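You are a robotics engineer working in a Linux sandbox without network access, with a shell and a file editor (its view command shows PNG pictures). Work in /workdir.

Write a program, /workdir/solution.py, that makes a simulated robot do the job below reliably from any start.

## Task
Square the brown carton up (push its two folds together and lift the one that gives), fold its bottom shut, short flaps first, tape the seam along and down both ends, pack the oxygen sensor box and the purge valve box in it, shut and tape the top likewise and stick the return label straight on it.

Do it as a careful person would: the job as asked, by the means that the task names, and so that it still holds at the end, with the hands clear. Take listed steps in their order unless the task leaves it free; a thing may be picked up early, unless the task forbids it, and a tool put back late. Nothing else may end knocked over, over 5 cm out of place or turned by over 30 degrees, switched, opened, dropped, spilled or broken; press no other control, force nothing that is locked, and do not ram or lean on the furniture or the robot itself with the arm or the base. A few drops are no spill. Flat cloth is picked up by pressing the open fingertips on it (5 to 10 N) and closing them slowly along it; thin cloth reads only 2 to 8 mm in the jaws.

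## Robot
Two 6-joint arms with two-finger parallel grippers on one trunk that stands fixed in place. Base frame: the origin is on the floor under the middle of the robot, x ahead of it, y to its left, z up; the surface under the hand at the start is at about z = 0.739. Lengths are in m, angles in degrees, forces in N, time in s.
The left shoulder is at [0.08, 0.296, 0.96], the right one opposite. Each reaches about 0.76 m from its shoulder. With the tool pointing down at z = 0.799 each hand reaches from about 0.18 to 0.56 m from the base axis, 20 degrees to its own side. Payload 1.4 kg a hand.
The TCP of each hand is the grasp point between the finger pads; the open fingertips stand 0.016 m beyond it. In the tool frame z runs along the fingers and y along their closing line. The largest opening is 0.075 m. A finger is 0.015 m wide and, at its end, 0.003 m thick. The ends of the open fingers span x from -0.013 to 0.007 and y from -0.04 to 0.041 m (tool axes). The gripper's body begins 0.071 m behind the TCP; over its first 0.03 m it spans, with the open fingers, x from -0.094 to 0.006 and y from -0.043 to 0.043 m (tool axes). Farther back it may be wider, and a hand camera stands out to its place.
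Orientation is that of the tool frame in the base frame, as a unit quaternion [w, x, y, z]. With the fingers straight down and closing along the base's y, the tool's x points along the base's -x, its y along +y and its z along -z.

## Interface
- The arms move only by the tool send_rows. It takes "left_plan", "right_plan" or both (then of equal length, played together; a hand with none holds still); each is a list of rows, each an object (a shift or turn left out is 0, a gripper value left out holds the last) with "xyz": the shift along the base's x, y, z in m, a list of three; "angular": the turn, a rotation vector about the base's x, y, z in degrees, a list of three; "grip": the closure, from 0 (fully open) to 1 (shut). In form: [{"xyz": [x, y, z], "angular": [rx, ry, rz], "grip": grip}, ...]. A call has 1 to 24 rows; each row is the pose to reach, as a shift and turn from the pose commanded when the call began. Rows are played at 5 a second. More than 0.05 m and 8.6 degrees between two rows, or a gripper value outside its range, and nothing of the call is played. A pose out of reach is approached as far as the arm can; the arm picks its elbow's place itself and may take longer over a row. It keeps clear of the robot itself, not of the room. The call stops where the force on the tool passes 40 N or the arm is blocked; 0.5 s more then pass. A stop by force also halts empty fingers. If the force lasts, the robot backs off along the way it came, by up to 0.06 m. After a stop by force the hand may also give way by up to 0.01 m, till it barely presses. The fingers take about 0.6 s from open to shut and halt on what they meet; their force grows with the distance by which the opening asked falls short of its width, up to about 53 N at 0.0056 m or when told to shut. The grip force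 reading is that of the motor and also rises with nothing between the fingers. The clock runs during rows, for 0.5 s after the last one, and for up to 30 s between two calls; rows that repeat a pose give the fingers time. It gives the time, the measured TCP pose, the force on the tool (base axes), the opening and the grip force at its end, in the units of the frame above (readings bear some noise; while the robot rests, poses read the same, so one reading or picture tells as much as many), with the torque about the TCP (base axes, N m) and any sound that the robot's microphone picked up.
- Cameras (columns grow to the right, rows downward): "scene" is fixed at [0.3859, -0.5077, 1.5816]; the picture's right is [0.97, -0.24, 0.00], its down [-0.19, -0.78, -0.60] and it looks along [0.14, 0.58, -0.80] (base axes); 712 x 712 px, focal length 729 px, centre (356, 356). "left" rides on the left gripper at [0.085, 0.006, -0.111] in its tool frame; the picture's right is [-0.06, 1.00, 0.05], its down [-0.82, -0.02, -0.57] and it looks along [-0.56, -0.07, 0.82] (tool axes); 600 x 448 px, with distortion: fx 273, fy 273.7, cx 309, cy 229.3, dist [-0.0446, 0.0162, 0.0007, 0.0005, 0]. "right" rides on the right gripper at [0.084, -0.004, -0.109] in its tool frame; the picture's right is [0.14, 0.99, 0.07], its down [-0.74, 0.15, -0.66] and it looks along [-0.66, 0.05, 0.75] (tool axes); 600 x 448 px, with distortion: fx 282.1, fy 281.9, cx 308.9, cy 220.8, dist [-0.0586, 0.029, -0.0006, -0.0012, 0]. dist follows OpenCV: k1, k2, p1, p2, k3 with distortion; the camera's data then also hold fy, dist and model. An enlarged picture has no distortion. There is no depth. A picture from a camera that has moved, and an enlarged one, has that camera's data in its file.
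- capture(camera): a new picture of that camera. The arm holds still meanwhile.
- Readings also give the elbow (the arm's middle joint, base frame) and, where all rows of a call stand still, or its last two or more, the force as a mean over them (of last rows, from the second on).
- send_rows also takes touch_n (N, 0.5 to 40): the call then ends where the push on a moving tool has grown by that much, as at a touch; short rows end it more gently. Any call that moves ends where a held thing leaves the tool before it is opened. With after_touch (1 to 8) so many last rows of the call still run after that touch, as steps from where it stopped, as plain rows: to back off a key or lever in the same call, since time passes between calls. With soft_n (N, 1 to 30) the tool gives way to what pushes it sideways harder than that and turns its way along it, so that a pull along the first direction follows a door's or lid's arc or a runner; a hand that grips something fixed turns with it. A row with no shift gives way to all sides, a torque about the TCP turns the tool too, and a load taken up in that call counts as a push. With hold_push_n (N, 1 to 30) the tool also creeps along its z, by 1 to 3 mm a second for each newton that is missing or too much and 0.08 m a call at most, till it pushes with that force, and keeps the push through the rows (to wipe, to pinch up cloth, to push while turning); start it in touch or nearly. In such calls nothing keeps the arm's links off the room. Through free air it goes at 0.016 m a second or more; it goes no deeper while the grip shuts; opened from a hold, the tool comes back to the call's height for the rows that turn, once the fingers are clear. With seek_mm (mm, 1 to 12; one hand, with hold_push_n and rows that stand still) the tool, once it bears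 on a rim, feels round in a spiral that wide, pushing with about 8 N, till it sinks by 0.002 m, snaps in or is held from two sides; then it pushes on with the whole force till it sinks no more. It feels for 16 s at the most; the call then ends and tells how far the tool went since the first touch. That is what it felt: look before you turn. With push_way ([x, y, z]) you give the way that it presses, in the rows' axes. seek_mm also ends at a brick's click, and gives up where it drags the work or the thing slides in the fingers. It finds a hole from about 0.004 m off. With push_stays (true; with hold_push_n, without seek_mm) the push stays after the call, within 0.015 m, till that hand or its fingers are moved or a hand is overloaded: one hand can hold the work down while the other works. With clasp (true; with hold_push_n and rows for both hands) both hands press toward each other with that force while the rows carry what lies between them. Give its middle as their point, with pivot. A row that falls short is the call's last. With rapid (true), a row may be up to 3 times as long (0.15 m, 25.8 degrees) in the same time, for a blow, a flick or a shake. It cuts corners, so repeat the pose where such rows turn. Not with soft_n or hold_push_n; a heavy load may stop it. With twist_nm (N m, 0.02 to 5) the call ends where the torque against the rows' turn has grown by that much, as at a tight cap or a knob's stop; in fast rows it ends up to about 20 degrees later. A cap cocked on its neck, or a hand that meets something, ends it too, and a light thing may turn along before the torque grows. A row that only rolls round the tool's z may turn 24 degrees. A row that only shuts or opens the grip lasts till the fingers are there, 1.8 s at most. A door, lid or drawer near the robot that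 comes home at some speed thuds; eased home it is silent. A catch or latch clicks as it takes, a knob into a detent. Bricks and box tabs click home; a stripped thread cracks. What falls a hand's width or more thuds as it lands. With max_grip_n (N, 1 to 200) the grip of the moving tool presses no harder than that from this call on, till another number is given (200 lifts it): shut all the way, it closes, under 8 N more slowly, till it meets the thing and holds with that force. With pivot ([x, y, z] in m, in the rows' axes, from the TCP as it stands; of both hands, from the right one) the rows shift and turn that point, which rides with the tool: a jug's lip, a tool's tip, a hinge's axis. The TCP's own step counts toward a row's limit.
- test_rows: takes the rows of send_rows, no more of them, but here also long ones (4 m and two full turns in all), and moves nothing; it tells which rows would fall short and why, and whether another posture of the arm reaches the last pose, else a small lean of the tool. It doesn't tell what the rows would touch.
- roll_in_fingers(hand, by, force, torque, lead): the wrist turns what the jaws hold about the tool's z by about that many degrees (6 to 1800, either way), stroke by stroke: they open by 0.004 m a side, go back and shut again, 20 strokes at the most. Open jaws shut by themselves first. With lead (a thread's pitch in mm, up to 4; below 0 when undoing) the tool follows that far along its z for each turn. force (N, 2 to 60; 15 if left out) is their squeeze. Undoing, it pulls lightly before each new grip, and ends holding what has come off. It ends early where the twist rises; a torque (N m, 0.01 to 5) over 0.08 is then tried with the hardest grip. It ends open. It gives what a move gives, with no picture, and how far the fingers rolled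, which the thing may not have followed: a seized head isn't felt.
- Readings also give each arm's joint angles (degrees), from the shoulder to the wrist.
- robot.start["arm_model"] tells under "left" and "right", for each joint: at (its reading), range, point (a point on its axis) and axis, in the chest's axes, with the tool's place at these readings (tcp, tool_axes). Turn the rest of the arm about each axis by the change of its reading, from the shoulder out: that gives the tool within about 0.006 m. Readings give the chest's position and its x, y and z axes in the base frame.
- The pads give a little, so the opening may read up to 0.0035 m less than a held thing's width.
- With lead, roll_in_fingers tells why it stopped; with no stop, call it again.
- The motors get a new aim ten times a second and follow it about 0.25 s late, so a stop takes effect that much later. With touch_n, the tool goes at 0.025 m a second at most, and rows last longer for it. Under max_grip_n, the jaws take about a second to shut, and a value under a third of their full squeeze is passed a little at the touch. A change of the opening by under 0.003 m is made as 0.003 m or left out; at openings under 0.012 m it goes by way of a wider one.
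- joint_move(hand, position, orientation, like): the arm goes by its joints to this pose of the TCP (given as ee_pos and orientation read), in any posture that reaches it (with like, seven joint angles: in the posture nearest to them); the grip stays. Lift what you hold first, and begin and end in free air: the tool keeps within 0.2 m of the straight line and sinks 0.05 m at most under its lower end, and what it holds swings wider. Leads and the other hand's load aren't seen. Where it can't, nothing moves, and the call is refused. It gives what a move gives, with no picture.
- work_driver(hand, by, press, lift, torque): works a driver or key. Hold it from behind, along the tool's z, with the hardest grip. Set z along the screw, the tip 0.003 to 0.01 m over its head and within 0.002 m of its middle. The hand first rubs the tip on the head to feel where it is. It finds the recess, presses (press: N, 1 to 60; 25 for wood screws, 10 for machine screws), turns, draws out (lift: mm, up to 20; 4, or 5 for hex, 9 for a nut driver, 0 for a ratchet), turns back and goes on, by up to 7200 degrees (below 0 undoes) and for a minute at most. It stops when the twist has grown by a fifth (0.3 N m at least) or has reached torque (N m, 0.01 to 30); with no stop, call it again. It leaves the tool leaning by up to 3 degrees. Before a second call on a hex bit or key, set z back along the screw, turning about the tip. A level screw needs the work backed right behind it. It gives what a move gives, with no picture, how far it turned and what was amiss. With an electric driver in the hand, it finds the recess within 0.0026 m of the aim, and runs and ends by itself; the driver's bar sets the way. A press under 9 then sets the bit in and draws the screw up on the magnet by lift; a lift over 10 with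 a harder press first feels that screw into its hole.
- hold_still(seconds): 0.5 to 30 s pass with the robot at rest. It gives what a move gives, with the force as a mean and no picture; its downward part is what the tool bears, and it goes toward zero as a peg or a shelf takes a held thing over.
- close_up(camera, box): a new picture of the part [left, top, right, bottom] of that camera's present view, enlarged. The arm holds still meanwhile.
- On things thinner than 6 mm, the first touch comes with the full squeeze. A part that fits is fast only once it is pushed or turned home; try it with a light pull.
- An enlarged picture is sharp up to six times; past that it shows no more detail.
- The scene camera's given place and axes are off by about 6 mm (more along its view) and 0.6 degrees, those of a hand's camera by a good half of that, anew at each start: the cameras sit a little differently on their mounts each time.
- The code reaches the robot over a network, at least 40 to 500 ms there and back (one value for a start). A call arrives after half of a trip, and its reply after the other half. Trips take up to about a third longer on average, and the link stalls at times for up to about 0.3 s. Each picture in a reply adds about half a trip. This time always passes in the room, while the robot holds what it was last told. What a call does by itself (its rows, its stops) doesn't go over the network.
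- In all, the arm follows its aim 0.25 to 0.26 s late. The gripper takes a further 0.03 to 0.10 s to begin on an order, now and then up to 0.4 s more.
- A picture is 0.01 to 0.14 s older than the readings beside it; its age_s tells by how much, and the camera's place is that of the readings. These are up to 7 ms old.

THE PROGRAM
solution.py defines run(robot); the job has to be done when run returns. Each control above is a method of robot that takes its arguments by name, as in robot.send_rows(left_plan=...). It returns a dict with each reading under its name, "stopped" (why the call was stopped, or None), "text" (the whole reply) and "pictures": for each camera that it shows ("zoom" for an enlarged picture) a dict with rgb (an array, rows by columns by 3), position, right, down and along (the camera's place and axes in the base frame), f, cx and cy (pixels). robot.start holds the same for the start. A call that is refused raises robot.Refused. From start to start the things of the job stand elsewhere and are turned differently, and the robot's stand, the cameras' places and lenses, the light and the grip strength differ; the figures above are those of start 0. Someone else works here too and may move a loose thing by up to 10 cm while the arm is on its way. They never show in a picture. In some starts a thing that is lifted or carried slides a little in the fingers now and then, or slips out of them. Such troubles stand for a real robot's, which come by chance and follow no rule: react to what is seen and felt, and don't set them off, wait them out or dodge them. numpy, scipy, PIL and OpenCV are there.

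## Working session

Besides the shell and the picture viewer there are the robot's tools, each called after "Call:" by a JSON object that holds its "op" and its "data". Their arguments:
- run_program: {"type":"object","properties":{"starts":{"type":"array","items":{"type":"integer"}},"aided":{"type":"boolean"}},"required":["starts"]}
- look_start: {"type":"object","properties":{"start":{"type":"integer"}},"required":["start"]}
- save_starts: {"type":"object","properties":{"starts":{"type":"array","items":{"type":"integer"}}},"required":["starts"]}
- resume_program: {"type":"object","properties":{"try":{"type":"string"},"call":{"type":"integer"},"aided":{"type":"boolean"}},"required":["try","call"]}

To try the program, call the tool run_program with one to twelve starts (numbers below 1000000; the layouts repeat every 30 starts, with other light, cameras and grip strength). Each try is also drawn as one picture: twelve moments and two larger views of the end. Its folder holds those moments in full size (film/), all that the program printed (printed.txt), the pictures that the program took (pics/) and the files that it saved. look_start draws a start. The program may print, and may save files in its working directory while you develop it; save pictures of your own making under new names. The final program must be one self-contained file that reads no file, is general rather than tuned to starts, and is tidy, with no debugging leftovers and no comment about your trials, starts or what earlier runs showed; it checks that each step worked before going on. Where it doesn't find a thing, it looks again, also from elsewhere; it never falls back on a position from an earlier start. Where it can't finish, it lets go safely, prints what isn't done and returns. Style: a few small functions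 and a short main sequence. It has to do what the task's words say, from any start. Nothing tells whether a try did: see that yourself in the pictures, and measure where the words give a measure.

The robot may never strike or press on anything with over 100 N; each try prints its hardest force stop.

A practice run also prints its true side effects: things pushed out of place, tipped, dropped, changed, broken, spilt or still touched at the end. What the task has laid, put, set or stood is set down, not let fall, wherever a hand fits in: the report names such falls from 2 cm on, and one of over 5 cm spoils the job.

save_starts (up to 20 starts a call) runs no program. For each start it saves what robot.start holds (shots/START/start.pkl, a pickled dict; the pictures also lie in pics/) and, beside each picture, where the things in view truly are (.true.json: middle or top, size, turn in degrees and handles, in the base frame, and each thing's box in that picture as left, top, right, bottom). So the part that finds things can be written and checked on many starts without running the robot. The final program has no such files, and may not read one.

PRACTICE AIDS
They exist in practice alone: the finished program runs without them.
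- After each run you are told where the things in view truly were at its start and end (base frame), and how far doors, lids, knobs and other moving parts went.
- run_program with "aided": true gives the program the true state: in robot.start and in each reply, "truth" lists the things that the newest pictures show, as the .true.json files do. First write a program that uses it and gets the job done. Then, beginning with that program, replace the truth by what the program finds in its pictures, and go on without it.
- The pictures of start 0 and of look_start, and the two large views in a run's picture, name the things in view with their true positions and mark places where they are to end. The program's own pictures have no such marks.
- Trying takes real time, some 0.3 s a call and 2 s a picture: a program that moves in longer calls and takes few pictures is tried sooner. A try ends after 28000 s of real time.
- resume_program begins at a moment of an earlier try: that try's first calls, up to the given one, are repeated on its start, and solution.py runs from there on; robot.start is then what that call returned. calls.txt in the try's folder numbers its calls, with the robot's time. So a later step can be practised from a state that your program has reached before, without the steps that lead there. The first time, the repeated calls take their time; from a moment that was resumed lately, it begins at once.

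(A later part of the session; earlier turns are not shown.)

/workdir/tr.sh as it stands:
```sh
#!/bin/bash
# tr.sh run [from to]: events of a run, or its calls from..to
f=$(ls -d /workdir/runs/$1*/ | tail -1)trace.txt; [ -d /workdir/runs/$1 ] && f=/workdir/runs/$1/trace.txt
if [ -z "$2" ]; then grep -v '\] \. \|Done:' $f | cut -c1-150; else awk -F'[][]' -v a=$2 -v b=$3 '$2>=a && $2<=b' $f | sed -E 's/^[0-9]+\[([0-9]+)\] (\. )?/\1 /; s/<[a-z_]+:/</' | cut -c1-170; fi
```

```bash
cd /workdir && cat src/j_tape.py
```

```text
# -------------------------------------------------------------------- taping

ROLLER, ROLLER_RADIUS = vec(0.1425, -0.051, 0), 0.012
GUN_BALLS = np.array([(0.04 + 0.026 * cosd(a), 0.009 + 0.026 * sind(a), 0, 0.032) for a in range(0, 360, 60)]
                     + [(x, -0.0175, 0, 0.02) for x in (-0.135, -0.1, -0.065)]
                     + [(0.105, -0.03, 0, 0.028), (0.1425, -0.051, 0.014, 0.013), (0.1425, -0.051, -0.014, 0.013)])
HUB, HUB_RADII = vec(0.0377, 0.0074, 0.0215), vec(0.0366, 0.0534)


def gun_grasp(camera_way):
    """The hand's pose on the gun's handle, with its camera toward the roller (1) or away from it (-1)."""
    return fingertip(vec(-0.04 + 0.008 * camera_way, -0.0175, -0.016), aim(vec(0.35 - 0.25 * camera_way, 0, -1), camera_way * X))


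def gun_risk(bench, frame, camera_way):
    blocks, T = bench.blocks(without=["gun"]), frame @ gun_grasp(camera_way)
    return sum(risk("right", shifted(T, up * Z), blocks, None, 0.05) for up in (0, 0.07))


def true_grasp(view, grasp):
    """How the hand holds the gun, going by the dark ring round its hub and by the rim of its tape roll."""
    spokes = HUB + (rot(Z, np.arange(0, 360, 5)) @ X)[:, None] * np.arange(0.01, 0.085, 0.00025)[:, None]
    x, rows = np.zeros(4), np.arange(len(spokes))

    def gun(x):
        return view.tool @ pose(x[:3], rot(Y, x[3])) @ inv(grasp)

    def misses(x):
        eye = pose(-HUB) @ inv(gun(x)) @ view.frame
        rays = view.bearings(marks) @ eye[:3, :3].T
        return 3000 * (length(eye[:3, 3] - rays * eye[2, 3] / rays[:, 2:]).reshape(-1, 2) - HUB_RADII).ravel()

    for _ in range(4):
        pixels = view.pixels(apply(gun(x), spokes))
        tones = sample(view.tones, pixels, np.nan)
        darkness = np.nan_to_num(np.minimum(tones[:, :-16], tones[:, 16:]) - tones[:, 8:-8])[..., 0]
        ring, change = darkness.argmax(1), np.nan_to_num(length(tones[:, 11:-5] - tones[:, 5:-11]))
        rim = (change * (abs(np.arange(change.shape[1]) - ring[:, None] - 65) < 20)).argmax(1)
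        marks = np.stack([pixels[rows, ring + 8], pixels[rows, rim + 8]], 1)[darkness.max(1) > 0.4 * darkness.max()]
        x = fit(misses, np.zeros(4), (0.01, 0.003, 0.01, 10), (10, 3, 1), x)
    if np.sum(abs(misses(x)) < 2) < 25:
        raise Failed("the tape gun has turned in the hand")
    return inv(gun(x)) @ view.tool


def hold_gun(bench, grasp):
    bench.loads["right"] = "gun", grasp
    bench.arms["right"].carry(4.4, apply(inv(grasp), 0.02 * X), apply(inv(grasp), ROLLER),
                              np.c_[apply(inv(grasp), GUN_BALLS[:, :3]), GUN_BALLS[:, 3]])


def take_gun(bench, camera_way):
    grasp = bench.reach_for("gun", "right", lambda: gun_grasp(camera_way()), 0.07, 0.2)
    bench.homes.setdefault("gun", bench.things["gun"][0])
    bench.take("gun", "right", grasp, 0.022, 200)
    hold_gun(bench, grasp)
    bench.arms.move(0.1, right=shifted(bench.arms["right"].goal, 0.04 * Z))


def put_gun(bench, place):
    grasp = bench.loads["right"][1]
    bench.go("right", shifted(place @ grasp, 0.05 * Z))
    if grasp[0, 0] > 0:
        with suppress(Failed):
            grasp = true_grasp(View(bench.arms, "right"), grasp)
    bench.arms.move(0.06, right=[shifted(place @ grasp, 0.03 * Z), place @ grasp])
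    bench.release("right", place, 0.052)
    bench.arms.move(right=shifted(place @ grasp, 0.07 * Z))


def move_gun(bench, place):
    take_gun(bench, lambda: min((-1, 1), key=lambda way: gun_risk(bench, np.array([bench.things["gun"][0], place]), way).sum()))
    put_gun(bench, place)


def park_gun(bench):
    """Sees to it that the gun lies out of the carton's way, and so that the hand can take it for taping."""
    frame = bench.things["gun"][0]
    if gun_risk(bench, frame, 1) + crowding(bench, "gun", frame, 0.02) > 0.7:
        move_gun(bench, free_place(bench, "gun", 0.035, (0.25, -0.78, 0), (0.55, -0.42, 100),
                                   lambda T: gun_risk(bench, T, 1) + gun_risk(bench, T, -1)))


def return_gun(bench):
    if not close_to(bench.things["gun"][0], bench.homes["gun"], 0.015, 8):
        move_gun(bench, bench.homes["gun"])
    bench.find("gun", "right", [])
    if not close_to(bench.things["gun"][0], bench.homes["gun"], 0.025, 12):
        raise Failed("the tape gun is not back in its place")


def hold_beside_seam(bench, strokes):
    """Presses the carton down with the left hand, out of the way of the right one at these poses."""
    arms, face = bench.arms, bench.carton.face()
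    blocks, (middles, radii) = bench.blocks(), bench.balls("right", *strokes)
    passing = middles, radii + 0.03 * (middles[:, 2] > face[2, 3] + 0.12)

    def hold(x):
        return fingertip(apply(face, vec(x[..., 0], x[..., 1], 0.002)), leaning(*x[..., 2:].T))

    x = search(lambda x: risk("left", hold(x), blocks, passing) + 0.3 * hold(x)[:, 2, 2],
               (-0.085, 0.05, -40, -70, -120), (0, 0.065, 50, 0, 60))
    arms.move(left=arms["left"].goal)
    arms.move(grips=dict(left=1), left=arms["left"].goal @ pose(-0.03 * Z))
    bench.go("left", shifted(hold(x), 0.02 * Z))
    arms.move(0.05, left=hold(x))
    arms.press(left=-22 * Z)


def tape_seam(bench):
    """Rolls the tape up the right end, along the seam and down the left end, and cuts it there."""
    arms, face, end, stray = bench.arms, bench.carton.face(), LONG / 2 + BOARD + ROLLER_RADIUS, np.zeros(3)

    def gun(along, up, raised):
        return face @ pose((along, 0, up) - stray, rot(X, 90) @ rot(Z, -raised)) @ pose(-ROLLER) @ bench.loads["right"][1]

    def roll(push_along, push_up, *places):
        arms.move(0.05, push=dict(right=face[:3, :3] @ (push_along, 0, push_up)),
                  right=[gun(*place) for place in places] or [arms["right"].goal] * 2)
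        stray[1] = 0.6 * stray[1] + 0.6 * (apply(inv(face), arms["right"].tip())[1] + 0.003)
        return "rip" in arms.reply.get("heard", "")

    bench.go("right", gun(end + 0.025, -0.05, 100))
    hold_gun(bench, true_grasp(View(arms, "right"), bench.loads["right"][1]))
    roll(0, 0, (end + 0.015, -0.05, 100))
    roll(0, 0, (end, -0.05, 100))
    begun = roll(-7, 0) or roll(-9, 0)
    if not (roll(-7.5, 0.6, (end, -0.008, 100)) or begun):
        raise Failed("the tape does not take")
    roll(-1, 0.3)
    roll(-0.3, 0, (end - 0.002, 0.004, 95), (end - 0.012, 0.014, 90), (end - 0.024, 0.014, 85))
    if not any([roll(0, -8), roll(-0.5, -8, (0.06, ROLLER_RADIUS, 80))]):
        raise Failed("the tape does not take on the seam")
    seam = (0, ROLLER_RADIUS, 80), (-0.06, ROLLER_RADIUS, 78), (0.024 - end, ROLLER_RADIUS, 75)
    corner = (0.01 - end, ROLLER_RADIUS, 55), (-0.002 - end, 0.002, 40), (-end, -0.012, 35)
    tail, cut = (-end, -0.05, 35), (-end, -0.047, 58)
    hold_beside_seam(bench, [gun(*place) for place in (*seam, *corner, tail, cut)])
    for place in seam:
        roll(-0.5, -8, place)
    roll(0, -0.5)
    roll(0, 0, *corner)
    roll(7, 0)
    roll(7, -0.5, tail)
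    roll(3.5, 0, cut)
    roll(0, 0, (-end - 0.025, -0.047, 50))
    bench.withdraw("left")
    roll(0, 0, (-end - 0.03, 0.04, 50))


def seam_is_taped(bench):
    """Looks from both ends, and then from above, for a strip that is redder than the card beside it, or shines."""
    face, downs = bench.carton.face(), (-0.015, -0.025, -0.035)
    spots = np.array([(x, 0, 0) for x in np.linspace(-0.11, 0.11, 12)]
                     + [(end * (LONG / 2 + BOARD), 0, z) for end in (-1, 1) for z in downs])
    points = apply(face, spots[:, None] + vec(0, (-0.008, 0, 0.008, -0.05, -0.04, 0.04, 0.05), 0))
    taped = np.zeros(len(spots), bool)
    for along, steep in ((0.12, 0.7), (0, 2.5)):
        for hand, side in SIDE.items():
            view = bench.look(hand, apply(face, (-along * side, 0, -0.03)), face[:3, :3] @ (-side, 0, steep), 0.25)
            pixels = view.pixels(points)
            tones = np.log(sample(cv2.GaussianBlur(view.rgb, (0, 0), 1.5), pixels) + 6.0)
            red, green, blue = (np.median(tones[:, :3], 1) - np.median(tones[:, 3:], 1)).T
            shown = (sample(view.hidden, pixels[:, 1], 1) == 0) & (side * spots[:, 0] < LONG / 2)
            taped |= shown & ((red - green > 0.06) | (blue > 0.15))
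        if taped.all():
            return True
    return False


def shut_and_tape(bench):
    park_gun(bench)
    fold_long_flaps(bench)
    take_gun(bench, lambda: 1)
    tape_seam(bench)
    put_gun(bench, bench.things["gun"][0])
    bench.see_carton()
    if not (bench.carton.is_shut() and seam_is_taped(bench)):
        raise Failed("the seam is not taped from end to end")
    bench.carton = bench.carton.folded(range(4), 90)
```

```bash
cd /workdir && cat src/b_arm.py src/g_bench.py
```

```text
# ---------------------------------------------------------------- kinematics

SIDE = {"left": 1.0, "right": -1.0}
OTHER = {"left": "right", "right": "left"}
SHOULDER_AHEAD, UPPER_ARM, FOREARM, WRIST_LINK = 0.02, 0.264, vec(0.245, 0, 0.06), 0.074
WRIST_TO_TCP = vec(0.044, 0, 0.1663)
FINGER_END = vec(0, 0, 0.016)
TOOL_AT_ZERO = np.column_stack([-Z, Y, X])
JOINT_AXES = (Z, Y, Y, Y, -Z, X)
JOINT_LOW, JOINT_HIGH = vec(-148, -88, 2, -88, -88, -118), vec(173, 118, 175, 88, 88, 118)
LINK_MASSES = ((1, 1.4, (0, 0, 0.13)), (2, 1.0, (0.12, 0, 0.05)), (3, 0.45, (0.06, 0, 0.03)),
               (4, 0.4, (0.03, 0, 0)), (6, 0.65, (-0.03, 0, -0.09)))
JOINT_STIFFNESS = np.radians(vec(78, 78, 78, 10.5, 10.5, 10.5))


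def arm_foot(hand):
    return vec(0.06, 0.3 * SIDE[hand], 0.96)


def link_frames(hand, q):
    """Frames at the six joints and at the TCP; q is counted alike on both arms."""
    frames = [pose(arm_foot(hand))]
    shifts = (0 * X, SHOULDER_AHEAD * X, UPPER_ARM * Z, FOREARM, WRIST_LINK * X, 0 * X)
    for shift, axis, angle in zip(shifts, JOINT_AXES, np.moveaxis(q - vec(0, 0, 90, 0, 0, 0), -1, 0)):
        frames.append(frames[-1] @ pose(shift, rot(axis, angle)))
    return frames[1:] + [frames[-1] @ pose(TOOL_AT_ZERO @ WRIST_TO_TCP, TOOL_AT_ZERO)]


def tool_pose(hand, q):
    return link_frames(hand, q)[-1]


def solve_joints(hand, T):
    """Joint angles for a tool pose, and the degrees left to the nearest limit (below 0: out of reach)."""
    wrist = apply(T, -WRIST_TO_TCP) - arm_foot(hand)
    yaw = heading(wrist)
    R = rot(Z, -yaw) @ T[..., :3, :3] @ TOOL_AT_ZERO.T
    pitch = wrap(angle_of(-R[..., 2, 0], R[..., 0, 0]) - 60) + 60
    swing = -np.degrees(np.arcsin(np.clip(R[..., 1, 0], -1, 1)))
    roll = angle_of(-R[..., 1, 2], R[..., 1, 1])
    out = length(wrist[..., :2]) - SHOULDER_AHEAD - WRIST_LINK * cosd(pitch)
    up = wrist[..., 2] + WRIST_LINK * sind(pitch)
    span, fore = np.hypot(out, up), length(FOREARM)
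    bend = np.degrees(np.arccos(np.clip((span ** 2 - UPPER_ARM ** 2 - fore ** 2) / (2 * UPPER_ARM * fore), -1, 1)))
    lean = angle_of(out, up) - angle_of(fore * sind(bend), UPPER_ARM + fore * cosd(bend))
    elbow = bend + angle_of(FOREARM[2], FOREARM[0])
    q = vec(yaw, lean, elbow, pitch + 90 - lean - elbow, swing, roll)
    return q, np.minimum(np.minimum(q - JOINT_LOW, JOINT_HIGH - q).min(-1), (UPPER_ARM + fore - 0.002 - span) * 500)


def within_reach(hand, T):
    """The pose itself, or the nearest one that keeps the joints off their limits."""
    q, spare = solve_joints(hand, T)
    if spare >= 1:
        return T
    low, high = np.maximum(JOINT_LOW + 1.5, vec(-180, -180, 29, -180, -180, -180)), JOINT_HIGH - 1.5

    def miss(joints):
        return difference(tool_pose(hand, joints), T) * vec(1000, 1000, 1000, 0.5, 0.5, 0.5)

    return tool_pose(hand, least_squares(miss, np.clip(q, low + 1, high - 1), bounds=(low, high), xtol=1e-4).x)


def joint_torques(frames, point, force, link=5):
    """What a force at a point of a link does to the joints before it."""
    axes = np.array([F[:3, :3] @ axis for F, axis in zip(frames, JOINT_AXES)])
    levers = point - np.array([F[:3, 3] for F in frames[:6]])
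    return np.sum(np.cross(levers, force) * axes, axis=1) * (np.arange(6) <= link)


def weight_torques(frames):
    return sum(joint_torques(frames, apply(frames[link], at), -9.81 * mass * Z, link) for link, mass, at in LINK_MASSES)


def joint_give(load, way):
    """Degrees by which the links lie off their motors: they sag under load and have some play."""
    return (vec(0.04, 0.045, 0.01, 0.2, 0.25, 0.6) * load + vec(0, 0, 0, 0.08, 0.15, 0.03) * np.tanh(load / 0.05)
            - vec(0.18, 0.04, 0, 0, 0.04, 0.03) * way)


def joint_lag(load, way):
    """Degrees by which friction keeps the motors behind their aim."""
    return way * (vec(0.25, 0.23, 0.48, 0.18, 0.44, 0.4) + vec(0, 0.055, 0, 0.22, 0, 0) * abs(load)) \
        - vec(0, 0.018, 0.008, 0, 0, 0) * load


def read_joints(reply, hand):
    a, s = reply[hand + "_joint angles"], -SIDE[hand]
    return vec(s * a[0], a[1], a[3], a[4], s * (a[5] - 90), s * a[6])


def read_pose(reply, hand):
    w, x, y, z = reply[hand + "_orientation"]
    return pose(reply[hand + "_ee_pos"], Rotation.from_quat([x, y, z, w]).as_matrix())


def camera_pose(picture):
    axes = np.column_stack([picture[axis] for axis in ("right", "down", "along")])
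    return pose(picture["position"], Rotation.from_matrix(axes).as_matrix())


# -------------------------------------------------------------------- motion

def too_long(step):
    return length(step[:3]) > 0.0495 or length(step[3:]) > 8.55


class Arm:
    """What is known of one arm: its errors, where it is meant to be and what it was told."""

    def __init__(self, hand, reply):
        self.hand, self.zero, self.eye, self.stand = hand, np.zeros(6), np.eye(4), np.eye(4)
        self.way, self.trim, self.push = np.zeros(6), np.zeros(6), np.zeros(3)
        self.told = self.goal = read_pose(reply, hand)
        self.mount, self.cast, self.unsure = np.eye(4), np.zeros(3, np.float32), False
        self.carry()
        self.note(reply)

    def carry(self, weight=0.0, middle=FINGER_END, end=FINGER_END, balls=()):
        """Tells what the hand holds, in the tool's frame: its weight, its working end and its shape."""
        self.weight, self.middle, self.end, self.held = weight, middle, end, balls

    def burden(self, frames):
        return joint_torques(frames, apply(frames[6], self.middle), -self.weight * Z) \
            + joint_torques(frames, apply(frames[6], self.end), -self.push)

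    def note(self, reply):
        self.read = read_pose(reply, self.hand)
        self.force, self.width = np.array(reply[self.hand + "_wrist_force"]), reply[self.hand + "_grip_width"]

    def joints(self):
        """The links' true angles, but for the errors of their zeros."""
        q = solve_joints(self.hand, self.read)[0]
        frames = link_frames(self.hand, q)
        return q + joint_give(weight_torques(frames) + self.burden(frames), self.way)

    def at(self):
        return self.stand @ tool_pose(self.hand, self.joints() + self.zero)

    def as_read(self, T):
        return tool_pose(self.hand, solve_joints(self.hand, inv(self.stand) @ T)[0] - self.zero)

    def tip(self):
        return apply(self.at(), self.end)

    def lag(self):
        return apply(self.goal, self.end) - self.tip()

    def give(self, force):
        """How far the working end yields to a force."""
        frames = link_frames(self.hand, self.joints())
        levers = np.array([joint_torques(frames, apply(frames[6], self.end), axis) for axis in (X, Y, Z)])
        return levers @ np.radians(force @ levers / JOINT_STIFFNESS)

    def order_for(self, T, push):
        """The pose to ask for, so that the hand truly gets to T and pushes with that force there."""
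        q, before = (solve_joints(self.hand, inv(self.stand) @ place)[0] for place in (T, self.goal))
        frames = link_frames(self.hand, q)
        self.way = np.clip(self.way + (q - before) / 0.12, -1, 1)
        self.goal, self.push = T, push
        burden = self.burden(frames)
        load = weight_torques(frames) + burden
        motors = q - self.zero - joint_give(load, self.way) + joint_lag(load, self.way) - burden / JOINT_STIFFNESS + self.trim
        return within_reach(self.hand, tool_pose(self.hand, motors))


class Arms(dict):
    """Moves the hands through true poses in the base frame."""

    def __init__(self, robot):
        super().__init__({hand: Arm(hand, robot.start) for hand in HANDS})
        self.robot = robot

    def play(self, waiting, grips, options):
        """Sends rows of ordered poses, in as many calls as it takes."""
        hands = list(waiting[0])
        while waiting:
            origin = {hand: self[hand].told for hand in hands}
            plans, last = {hand: [] for hand in hands}, {hand: np.zeros(6) for hand in hands}
            while waiting and all(len(plans[hand]) < 24 and length(last[hand][3:]) < 160 for hand in hands):
                row = {hand: difference(T, origin[hand]) for hand, T in waiting[0].items()}
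                if any(too_long(row[hand] - last[hand]) for hand in hands):
                    waiting.insert(0, {hand: blend(self[hand].told, T, 0.5) for hand, T in waiting[0].items()})
                    continue
                for hand, T in waiting.pop(0).items():
                    self[hand].told, last[hand] = T, row[hand]
                    closure = {"grip": float(grips[hand])} if grips and hand in grips else {}
                    plans[hand].append({"xyz": row[hand][:3].tolist(), "angular": row[hand][3:].tolist(), **closure})
            self.reply = self.robot.send_rows(**{hand + "_plan": rows for hand, rows in plans.items()}, **options)
            before = {hand: arm.read for hand, arm in self.items()}
            for arm in self.values():
                arm.note(self.reply)
            stopped = self.reply["stopped"] or ("out of reach" if "out of reach" in self.reply["text"] else None)
            if stopped:
                for hand in HANDS if self.reply["stopped"] else hands:
                    arm = self[hand]
                    arm.told, arm.push = arm.read if hand in hands else before[hand], np.zeros(3)
                    arm.goal, arm.unsure = arm.at(), True
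                raise (Slipped if "left the tool" in stopped else Stopped)(stopped.split(";")[0])

    def move(self, speed=0.15, spin=38.0, grips=None, push=None, left=None, right=None, **options):
        """Moves one hand or both through poses, in straight lines and in step with each other."""
        goals = {hand: [goal] if isinstance(goal, np.ndarray) else list(goal)
                 for hand, goal in zip(HANDS, (left, right)) if goal is not None}
        paths = {hand: [self[hand].goal] for hand in goals}
        for k in range(max(len(goal) for goal in goals.values())):
            legs = {hand: (paths[hand][-1], goal[min(k, len(goal) - 1)]) for hand, goal in goals.items()}
            gaps = [difference(B, A) for A, B in legs.values()]
            seconds = max(max(length(gap[:3]) / speed, length(gap[3:]) / spin) for gap in gaps)
            steps = max(1, int(np.ceil(5 * seconds - 1e-6)))
            for hand, (A, B) in legs.items():
                paths[hand] += [blend(A, B, (i + 1) / steps) for i in range(steps)]
        orders = {}
        for hand, path in paths.items():
            forces = np.linspace(self[hand].push, (push or {}).get(hand, np.zeros(3)), len(path))
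            orders[hand] = [self[hand].order_for(T, force) for T, force in zip(path[1:], forces[1:])]
        self.play([dict(zip(orders, row)) for row in zip(*orders.values())], grips, options)

    def settle(self, hand):
        """In free air: takes out the offset that a stop may have left between the orders and the arm."""
        arm = self[hand]
        miss = difference(arm.at(), arm.goal)
        if arm.unsure:
            arm.unsure = False
            arm.told = pose(arm.told[:3, 3] + miss[:3], from_turn(miss[3:]) @ arm.told[:3, :3])
            self.move(**{hand: [arm.goal] * 2})

    def swing(self, grips=None, **goals):
        """Goes to poses through free air, turning all joints evenly."""
        ends = {hand: [solve_joints(hand, T)[0] for T in (self[hand].goal, goal)] for hand, goal in goals.items()}
        steps = max(2, int(max(np.abs(b - a).max() for a, b in ends.values()) / 20) + 1)
        self.move(0.22, 40, grips, **{
            hand: [tool_pose(hand, a + (b - a) * i / steps) for i in range(1, steps)] + [goals[hand]]
            for hand, (a, b) in ends.items()})

    def press(self, **forces):
        self.move(push=forces, **{hand: [self[hand].goal] * 3 for hand in forces})

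    def grip(self, hand, closure, **options):
        self.play([{hand: self[hand].told}], {hand: closure}, options)
        return self[hand].width


# ------------------------------------------------- what is known of the work

NAMES = dict(green="purge valve box", blue="oxygen sensor box", gun="tape gun", label="return label")
SIDES = ((-0.4, 0, 1), (0.4, 0.3, 1), (-1, -0.3, 0.8))


class Carton:
    def __init__(self, frame, opening=2.0, flaps=np.zeros(8)):
        self.frame, self.opening, self.flaps = frame, opening, np.array(flaps, float)

    def blocks(self):
        return carton_blocks(self.frame, self.opening, self.flaps)

    def moved(self, frame):
        return Carton(frame, self.opening, self.flaps)

    def reversed(self):
        """The same carton with its other end as the one to work on."""
        return Carton(self.frame @ turned(X, 180), 180 - self.opening, self.flaps[[6, 5, 4, 7, 2, 1, 0, 3]])

    def tipped(self, angle, about=np.zeros(3)):
        return self.moved(self.frame @ pose(about, rot(X, angle)) @ pose(-about)).at_height(self.lowest())

    def tumbled(self):
        """The carton on each of the three other sides that it may roll onto."""
        return [self.tipped(angle) for angle in (90, 180, 270)]

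    def front(self):
        return self.frame @ inv(tube_middle(self.opening))

    def opened(self, opening):
        """The lying carton with its walls raised to that angle."""
        return Carton(self.front() @ tube_middle(opening), opening, self.flaps)

    def face(self):
        """The middle of the working end when it is shut: x along the seam, z outwards."""
        return self.frame @ turned(X, 90) @ pose((DEEP + BOARD) / 2 * Z)

    def folded(self, sides, angle):
        carton = self.moved(self.frame)
        carton.flaps[:4][list(sides)] = angle
        return carton

    def stands(self):
        """Whether the working end is on top."""
        return self.frame[2, 1] < -0.9

    def is_shut(self):
        return min(self.flaps[[FRONT, BACK]]) > 78

    def hinge(self, side, angle):
        return self.frame @ flap_frame(wall_frames(self.opening), -1, side, angle)

    def on_flap(self, side, angle, radius, off=0.0):
        """A point over the outside of a flap at the working end."""
        return apply(self.hinge(side, angle), (0, -radius, -BOARD / 2 - off))

    def balance(self):
        """Its centre of mass, in its own frame."""
        blocks = carton_blocks(np.eye(4), self.opening, self.flaps)
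        return np.average([T[:3, 3] for T, _ in blocks], axis=0, weights=[half.prod() for _, half in blocks])

    def bulk(self):
        """One block around all of it, in its own frame."""
        points = dots(carton_blocks(np.eye(4), self.opening, self.flaps))
        return pose((points.min(0) + points.max(0)) / 2), np.ptp(points, axis=0) / 2

    def lowest(self):
        return min(T[2, 3] - abs(T[2, :3]) @ half for T, half in self.blocks())

    def at_height(self, z):
        return self.moved(shifted(self.frame, (z - self.lowest()) * Z))


def match_carton(views, guess):
    """Fits the carton from a guess on: the share that fits and the carton."""
    def shaped(x):
        walls = Carton(nudged(guess.frame, x), guess.opening + x[4], guess.flaps).at_height(guess.lowest() + x[2])
        return Carton(walls.frame, walls.opening, guess.flaps + x[5:])

    flat, shut = guess.opening < 10, np.repeat(np.all(guess.flaps.reshape(2, 4) == 90, 1), 4)
    spread = np.r_[0.03, 0.03, 0.002, 10, 0.1 if flat or shut.any() else 10, np.where(shut | flat, 0.1, 3)]
    x, share = fit_shape(views, lambda x: shaped(x).blocks(), np.zeros(13), spread, "brown", (24, 16, 10, 6, 4, 3))
    x[2], x[5:] = 0, np.where(abs(x[5:]) < 6, 0, x[5:])
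    return share, shaped(x)


def read_flaps(views, carton):
    """Tries the flaps of the working end at all angles and keeps those at which their edges show best."""
    def support(side, angle):
        blocks = carton.folded([side], angle).blocks()
        edges = [find_edges(view, blocks, "brown", 3) for view in views]
        return np.sum(1 / (1 + (edge_misses(views, edges, blocks) / 2) ** 2)) - 0.35 * sum(len(edge[0]) for edge in edges) \
            - min(8, abs(angle - carton.flaps[side]))

    for side in (FRONT, BACK, LEFT, RIGHT):
        if side == LEFT and carton.is_shut():
            break
        carton = carton.folded([side], max([carton.flaps[side], *range(0 if side % 2 else -32, 125, 4)], key=lambda angle: support(side, angle)))
    return carton


def find_carton(views, guess):
    """Fits the carton where it is guessed to be, or else round about, and reads its flaps."""
    matches = [match_carton(views, guess)]
    if matches[0][0] < 0.65:
        roughs = locate(views, "brown", [guess.bulk()], guess.frame, 0.25, (-60, 0, 60))
        matches += [match_carton(views, guess.moved(rough)) for rough in roughs]
    carton = match_carton(views, best_of(matches)[1])[1]
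    return match_carton(views, read_flaps(views, carton) if carton.stands() else carton)


class Bench:
    """The table with the things on it, and the arms' ways between them."""

    def __init__(self, arms, front, edges):
        self.arms, self.level, self.edges = arms, front[2, 3], edges
        self.carton, self.things, self.homes, self.loads = Carton(front @ tube_middle(2)), {}, {}, {}

    def blocks(self, carton=None, without=()):
        table = (pose((0.75, -0.2, self.level - 0.05)), vec(0.55, 1, 0.05))
        gone = [*without, *(name for name, _ in self.loads.values())]
        return [table] + [block for name, block in self.things.items() if name not in gone] + (carton or self.carton).blocks()

    def inside(self, points):
        """How far points are from the table's nearest edge."""
        return np.min([apply(inv(edge), points)[..., 0] for edge in self.edges], 0)

    def balls(self, hand, *poses):
        """The arm with what it holds, where it is or at all of these poses."""
        arm = self.arms[hand]
        middles, radii = arm_balls(hand, solve_joints(hand, np.array(poses or [arm.goal]))[0], arm.width, arm.held)
        return middles.reshape(-1, 3), np.tile(radii, len(middles))

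    def go(self, hand, T, closure=None):
        arm = self.arms[hand]
        if solve_joints(hand, T)[1] < -8:
            raise Failed(f"the {hand} hand does not reach that far")
        way = plan_way(hand, arm.goal, T, self.blocks(), self.balls(OTHER[hand]), arm.width, arm.held)
        self.arms.move(0.22, 40, None if closure is None else {hand: closure}, **{hand: way})
        self.arms.settle(hand)
        if length(arm.lag()) > 0.03:
            raise Failed(f"something is in the way of the {hand} hand")

    def withdraw(self, *hands):
        """Lifts hands off what they press on and takes them out of the way."""
        for hand in hands:
            if self.arms[hand].push.any():
                self.arms.move(**{hand: self.arms[hand].goal})
                self.arms.move(**{hand: shifted(self.arms[hand].goal, 0.04 * Z)})
            self.go(hand, tool_pose(hand, vec(20 * SIDE[hand], -10, 100, 70, 0, 0)))

    def turn_to(self, hand, point, side, distance):
        """Aims the hand's camera at a point, from that side of it as far as the arm can."""
        mount, (middles, radii) = self.arms[hand].mount, self.balls(OTHER[hand])
        blocks, other = [(T, half + 0.02) for T, half in self.blocks()], (middles, radii + 0.03)

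        def cost(q):
            T = tool_pose(hand, q)
            sight = point - (T @ mount)[:, :3, 3]
            return risk(hand, T, blocks, other, 0.0, self.arms[hand].held, 0) + 30 * (length(sight) - distance) ** 2 \
                + 8 * (1 - np.sum((T @ mount)[:, :3, :3] @ unit((0, -0.3, 1)) * unit(sight), 1)) + (1 + unit(sight) @ unit(side))

        self.go(hand, tool_pose(hand, search(cost, (-80, -40, 30, -60, -75, -105), (80, 70, 150, 80, 75, 105))))

    def look(self, hand, point, side, distance=0.36):
        self.turn_to(hand, point, side, distance)
        return View(self.arms, hand)

    def find(self, name, hand, views, radius=0.2):
        """Finds a thing in the views, around where it was; else the hand looks for it from other sides."""
        frame, half = self.things[name]
        sectors = range(0, 360, 60) if name == "gun" else (-60, 0, 60)
        for side in [None] * bool(views) + list(SIDES):
            views = views + [self.look(hand, frame[:3, 3], side)] if side else views
            matches = [match_thing(views, name, frame, half)]
            fallen = [(shifted(frame, (self.level + size[2] - frame[2, 3]) * Z), size) for size in (half, half[[0, 2, 1]])]
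            for near, size in [(frame, half)] + fallen * (name in BOXES):
                if best_of(matches)[0] < 0.6:
                    roughs = locate(views, *looks_of(name, size), near, radius, sectors)[:3]
                    matches += [match_thing(views, name, rough, size) for rough in roughs]
            if best_of(matches)[0] > 0.52:
                self.things[name] = best_of(matches)[1:]
                return
        raise Failed(f"the {NAMES[name]} is not to be seen")

    def see_carton(self, *others):
        """Looks how the carton lies: as it is thought to, or in one of the other ways. A surprise gets more looks."""
        views, likeliest = [], self.carton
        for side in SIDES:
            for hand in HANDS:
                self.turn_to(hand, likeliest.frame[:3, 3], vec(*side) + 0.5 * SIDE[hand] * Y, 0.4)
            views += [View(self.arms, hand) for hand in HANDS]
            share, likeliest = find_carton(views, self.carton)
            if others and share < 0.65:
                rival = best_of([find_carton(views, other) for other in others])
                share, likeliest = rival if rival[0] > share + 0.06 else (share, likeliest)
            expected = close_to(likeliest.frame, self.carton.frame, 0.06, 25) and abs(likeliest.flaps - self.carton.flaps).max() < 15
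            if share > 0.5 and (expected or side == SIDES[-1]):
                self.carton = likeliest
                return
        raise Failed("the carton is not to be seen")

    def reach_for(self, name, hand, plan, height, closure):
        """Brings the hand down on a thing, and follows if that has been moved meanwhile; gives the grasp."""
        for _ in range(4):
            grasp = plan()
            self.go(hand, shifted(self.things[name][0] @ grasp, height * Z), closure)
            self.find(name, hand, [View(self.arms, hand)])
            pick = self.things[name][0] @ grasp
            if close_to(self.arms[hand].goal, shifted(pick, height * Z), 0.012, 6):
                self.arms.move(0.08, **{hand: [shifted(pick, 0.8 * height * Z), pick]})
                return grasp
        raise Failed(f"the {NAMES[name]} is out of reach")

    def take(self, name, hand, grasp, width, force):
        self.loads[hand] = name, grasp
        if abs(self.arms.grip(hand, 1, max_grip_n=force) - width) > 0.3 * width:
            self.release(hand, self.things[name][0], 0.075)
            raise Failed(f"the hand did not get hold of the {NAMES[name]}")

    def release(self, hand, place, width):
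        name = self.loads.pop(hand)[0]
        self.things[name] = place, self.things[name][1]
        self.arms[hand].carry()
        self.arms.move(**{hand: self.arms[hand].goal})
        self.arms.grip(hand, 1 - width / 0.075, max_grip_n=200)
```

```bash
cd /workdir && ls runs | tail -15 && ./tr.sh 119_start11 && ./tr.sh 119_start11 215 262
```

```text
118_start4
118_start5
118_start7
118_start8
119_start10
119_start11
119_start13
119_start2
119_start3
119_start7
119_start8
119_start9
120_start13
121_start9
122_start9
0[24] calibrated [-2.  7. -7.] [0.  0.  0.7]
0[24] found green 0.83 green off 2 -1 2, 0 tilt 0
0[24] found blue 0.92 blue off 1 1 3, -0 tilt 0
0[24] found label 0.93 label off 1 -1 0, 0 tilt 0
0[24] found gun 0.79 gun off 3 0 -1, 0 tilt 0
0[24] cost choose_spot [ 1.59 -0.13 -0.56] 3.12
0[24] cost choose_spot [ 0.61  0.73 -0.01] 1.07
0[24] cost choose_spot [ 1.57  2.26 -0.02] 8.98
0[24] cost choose_spot [ 0.9   0.82 -0.01] 1.70
0[24] STEP setting the boxes aside
0[26] found blue 0.90 blue off 0 1 1, 0 tilt 0
0[35] cost free_place [  0.56   0.29 -36.61] 4.20
0[37] found green 0.86 green off 1 -1 -1, -0 tilt 0
1[46] STEP laying the tape gun ready
1[48] found gun 0.85 gun off 8 -1 -5, 0 tilt 0
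2[56] STEP squaring the carton up
2[61] seen 0.98 off 0 -1 0, 0 0 0 op 2 fl 0 0 0 0 / 2 fl 0 0 0 0
2[75] seen 0.97 off 0 -2 0, 0 0 0 op 2 fl 0 0 0 0 / 3 fl 0 0 0 0
2[87] ! ledge 2.5
2[88] ! ledge 2.7
2[98] seen 0.91 off 1 -2 1, 0 0 0 op 92 fl 0 2 0 0 / 92 fl 0 0 0 0
3[98] STEP standing it on its end
3[110] seen 0.73 off 3 -1 0, 0 0 0 op 82 fl 0 1 0 0 / 82 fl 0 4 0 0
4[110] STEP folding the bottom's short flaps
4[110] cost plan_crease [-0.37  0.6   0.03] 1.28
4[126] seen 0.72 off 2 -2 0, 0 0 0 op 89 fl 0 1 0 30 / 89 fl 0 4 4 29
4[126] cost plan_crease [ 0.49 -1.   -0.03] 1.54
4[142] seen 0.73 off 1 -2 0, 0 0 0 op 89 fl 0 28 0 30 / 89 fl 0 29 4 29
4[174] seen 0.75 off 2 -3 0, 0 0 0 op 89 fl 0 93 0 94 / 90 fl 0 92 4 96
5[174] STEP shutting and taping the bottom
5[174] cost plan_crease [-0.84  0.84  0.03] 0.88
5[189] seen 0.73 off 2 -2 0, 0 0 0 op 89 fl 0 93 20 94 / 89 fl 0 96 20 96
5[189] cost plan_crease [ 0.77 -0.05 -0.03] 1.24
5[203] seen 0.79 off 2 -2 0, 0 0 0 op 88 fl 20 93 20 94 / 88 fl 20 96 24 96
5[228] found gun 0.83 gun off -2 0 -1, -0 tilt 0
5[232] ! [232] STOPPED stopped in row 7 (right hand): the held thing left the tool; the commanded pose is now the measured one
5[232] ! Trouble: stopped in row 7 (right hand): the held thing left the tool
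5[251] found gun 0.88 gun off -1 -1 -1, -1 tilt 0
5[256] seen 0.78 off 1 -2 0, 0 0 0 op 88 fl 54 93 53 94 / 89 fl 90 90 90 90
5[256] ! Trouble: the right hand does not reach that far
5[261] ! clamp r 1mm 11deg
5[262] cost way<withdraw left 0/19  spare -5  3.27
5[270] seen 0.77 off 1 -2 0, 0 0 0 op 88 fl 54 93 53 94 / 89 fl 90 90 90 90
5[270] ! Trouble: the right hand does not reach that far
5[275] ! clamp r 1mm 10deg
5[276] cost way<withdraw left 9/19  spare -1  1.95
5[287] seen 0.66 off 2 -2 0, 0 0 0 op 88 fl 54 93 53 94 / 89 fl 90 90 90 90
5[287] ! Trouble: the right hand does not reach that far
5[292] ! clamp r 0mm 10deg
5[293] cost way<withdraw left 0/16  spare -8  4.36
5[295] cost way<withdraw right 0/22  spare -8  4.51
5[295] ! clamp r 0mm 9deg
5[313] seen 0.73 off 2 -2 0, 0 0 0 op 88 fl 54 93 53 94 / 88 fl 56 90 56 88
5[313] ! Trouble: the right hand does not reach that far
5[318] ! clamp r 1mm 11deg
5[321] ! clamp r 1mm 9deg
5[322] ! Stopped: a step went wrong five times. Not done: shutting and taping the bottom, turning the carton over, packing the purge valve box, packin
215 bend:95<136 off 1 -4 0, 0 0 0 op 88 fl 67 93 65 94 | 10 6 -1 F 8 -1 7 ; 1 -1 -1 F -2 -3 7 
216 bend:95<136 off 1 -4 0, 0 0 0 op 88 fl 77 93 78 94 | 9 5 -1 F 3 2 7 ; 0 -2 -2 F -2 -2 7 
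217 bend:95<136 off 0 -4 0, 0 0 0 op 88 fl 87 93 90 94 | 3 0 -2 F 4 -2 9 ; 0 -2 -2 F 0 -1 6 
218 fold_long_flaps:138<174 off 1 -4 0, 0 0 0 op 88 fl 90 93 90 94 | -2 1 -3 F -1 2 8 ; 1 -2 -4 F 0 0 6 
219 fold_long_flaps:139<174 off 1 -3 0, 0 0 0 op 88 fl 90 93 90 94 | 0 2 -1 F 1 -1 7 ; 1 -2 -4 F 1 0 6 
220 fold_long_flaps:140<174 off 2 -3 0, 0 0 0 op 88 fl 90 93 90 94 | -1 2 -4 F 0 1 12 ; 1 -1 -4 F -3 0 0 
221 fold_long_flaps:141<174 off 2 -3 0, 0 0 0 op 88 fl 90 93 90 94 | -1 2 -3 F 2 1 11 ; -2 0 -2 F 0 2 -2 
222 fold_long_flaps:142<174 off 2 -3 0, 0 0 0 op 88 fl 90 93 90 94 | -3 3 -7 F 1 -1 22 ; -2 0 -1 F -1 0 -2 
223 go:142<166 off 2 -3 0, 0 0 0 op 88 fl 90 93 90 94 | -3 3 -7 F -2 1 21 ; -1 1 -1 F -3 1 -1 
224 go:142<166 off 2 -3 0, 0 0 0 op 88 fl 90 93 90 94 | -3 3 -7 F -2 1 20 ; 0 1 0 F -3 1 -3 
226 go:142<210 off 2 -3 0, 0 0 0 op 88 fl 90 93 90 94 | -3 3 -7 F -1 2 21 ; 154 262 105 F -4 3 -2 
227 go:142<210 off 2 -3 0, 0 0 0 op 88 fl 90 93 90 94 | -3 3 -7 F -2 1 21 ; -1 -1 2 F -1 4 0 
228 found gun 0.83 gun off -2 0 -1, -0 tilt 0
229 reach_for:214<55 off 2 -3 0, 0 0 0 op 88 fl 90 93 90 94 | -3 3 -7 F -1 1 21 ; -2 0 0 F 0 0 1 
230 take:220<57 off 2 -3 0, 0 0 0 op 88 fl 90 93 90 94 | -3 3 -7 F -1 1 20 ; -2 0 -1 F 0 0 2 gun off 1 -1 0, 0 tilt 0 
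231 take_gun:59<175 off 2 -3 0, 0 0 0 op 88 fl 90 93 90 94 | -3 3 -7 F -2 2 21 ; -2 -1 1 F -1 0 -5 gun off 1 -2 1, 0 tilt 0 
232 ! [232] STOPPED stopped in row 7 (right hand): the held thing left the tool; the commanded pose is now the measured one
232 go:142<125 off 7 -8 0, 0 0 0 op 88 fl 83 93 82 94 | 11 -10 15 F 2 -1 3 ; 10 -440 38 F 1 1 0 gun off -96 18 -91, -14 tilt 0 
232 ! Trouble: stopped in row 7 (right hand): the held thing left the tool
233 let_go:36 off 7 -8 0, 0 0 0 op 88 fl 73 93 70 94 | 6 -6 16 F 0 1 2 ; 0 0 0 F 0 -1 0 gun off -96 18 -91, -14 tilt 0 
234 let_go:43 off 7 -8 0, 0 0 0 op 88 fl 73 93 70 94 | 6 -6 16 F 1 -1 2 ; 0 0 0 F 0 0 1 gun off -96 18 -91, -14 tilt 0 
235 let_go:45 off 5 -6 0, 0 0 0 op 88 fl 54 93 53 94 | -1 1 2 F -4 4 -3 ; 0 0 0 F 0 -1 0 gun off -96 18 -91, -14 tilt 0 
236 let_go:36 off 5 -6 0, 0 0 0 op 88 fl 54 93 53 94 | -1 1 3 F -3 2 -4 ; 6 4 30 F -1 1 -2 gun off -112 35 -100, -14 tilt 0 
237 let_go:37 off 5 -6 0, 0 0 0 op 88 fl 54 93 53 94 | -1 1 3 F -3 2 -3 ; 5 3 30 F 0 0 -3 gun off -112 35 -100, -14 tilt 0 
238 release:228<40 off 5 -6 0, 0 0 0 op 88 fl 54 93 53 94 | -1 1 3 F -3 3 -3 ; 6 -1 15 F 2 -5 1 
239 release:229<40 off 5 -6 0, 0 0 0 op 88 fl 54 93 53 94 | -1 1 3 F -4 2 -3 ; 5 -1 13 F 0 0 0 
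240 let_go:45 off 5 -6 0, 0 0 0 op 88 fl 54 93 53 94 | -1 1 3 F -4 2 -3 ; 2 1 2 F -4 7 -3 
241 go:142<153 off 5 -5 0, 0 0 0 op 88 fl 54 93 53 94 | 0 2 1 F 2 1 2 ; 3 1 2 F -2 4 -2 
242 go:143<153 off 5 -5 0, 0 0 0 op 88 fl 54 93 53 94 | -2 1 0 F -1 0 -1 ; 3 1 2 F -2 4 -1 
243 go:142<153 off 5 -6 0, 0 0 0 op 88 fl 54 93 53 94 | -2 0 0 F 1 0 0 ; 18 -11 3 F 1 -1 2 
244 go:142<153 off 5 -6 0, 0 0 0 op 88 fl 54 93 53 94 | -2 0 0 F 0 0 1 ; 2 1 3 F 1 -1 2 
245 go:143<153 off 5 -6 0, 0 0 0 op 88 fl 54 93 53 94 | -2 0 0 F 1 0 0 ; -1 2 2 F 0 0 0 
246 go:142<166 off 5 -5 0, 0 0 0 op 88 fl 54 93 53 94 | -2 0 0 F 1 1 1 ; 30 51 8 F 0 2 0 
247 go:142<166 off 5 -5 0, 0 0 0 op 88 fl 54 93 53 94 | -2 0 0 F 1 1 1 ; 1 -1 -2 F -1 4 -1 
249 go:142<166 off 5 -5 0, 0 0 0 op 88 fl 54 93 53 94 | -2 0 0 F 1 0 -1 ; -97 -51 -95 F 1 -2 0 
250 go:142<166 off 5 -6 0, 0 0 0 op 88 fl 54 93 53 94 | -2 0 0 F 1 1 0 ; -1 -1 -2 F 1 -1 -1 
251 found gun 0.88 gun off -1 -1 -1, -1 tilt 0
252 go:142<166 off 5 -6 0, 0 0 0 op 88 fl 54 93 53 94 | -1 -1 0 F -5 2 -3 ; -1 -1 -2 F 3 0 0 
253 go:142<166 off 5 -6 0, 0 0 0 op 88 fl 54 93 53 94 | 0 -2 -1 F -2 1 -2 ; 6 -114 -161 F 3 -1 0 
254 go:142<166 off 5 -6 0, 0 0 0 op 88 fl 54 93 53 94 | 0 -2 -1 F -2 1 -2 ; -1 -1 -4 F 1 1 -1 
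256 seen 0.78 off 1 -2 0, 0 0 0 op 88 fl 54 93 53 94 / 89 fl 90 90 90 90
256 ! Trouble: the right hand does not reach that far
257 let_go:36 off 1 -2 0, 0 0 0 op 88 fl 54 93 53 94 | 1 -2 -1 F 2 0 2 ; -2 -1 -4 F 2 -1 0 
258 let_go:43 off 1 -2 0, 0 0 0 op 88 fl 54 93 53 94 | 1 -2 -1 F 0 0 2 ; -2 -1 -4 F 1 0 0 
259 let_go:45 off 1 -2 0, 0 0 0 op 88 fl 54 93 53 94 | -15 4 -21 F 4 -1 4 ; -2 -1 -4 F 2 -1 0 
260 let_go:36 off 1 -2 0, 0 0 0 op 88 fl 54 93 53 94 | -16 4 -20 F 3 -1 3 ; -1 -2 -2 F 2 -1 1 
261 let_go:43 off 1 -2 0, 0 0 0 op 88 fl 54 93 53 94 | -16 4 -20 F 2 -1 2 ; -1 -2 -2 F 0 -1 2 
261 ! clamp r 1mm 11deg
262 let_go:45 off 1 -2 0, 0 0 0 op 88 fl 54 93 53 94 | -16 4 -20 F 2 -2 2 ; 4 -4 -11 F 0 1 -2 
262 cost way<withdraw left 0/19  spare -5  3.27
```

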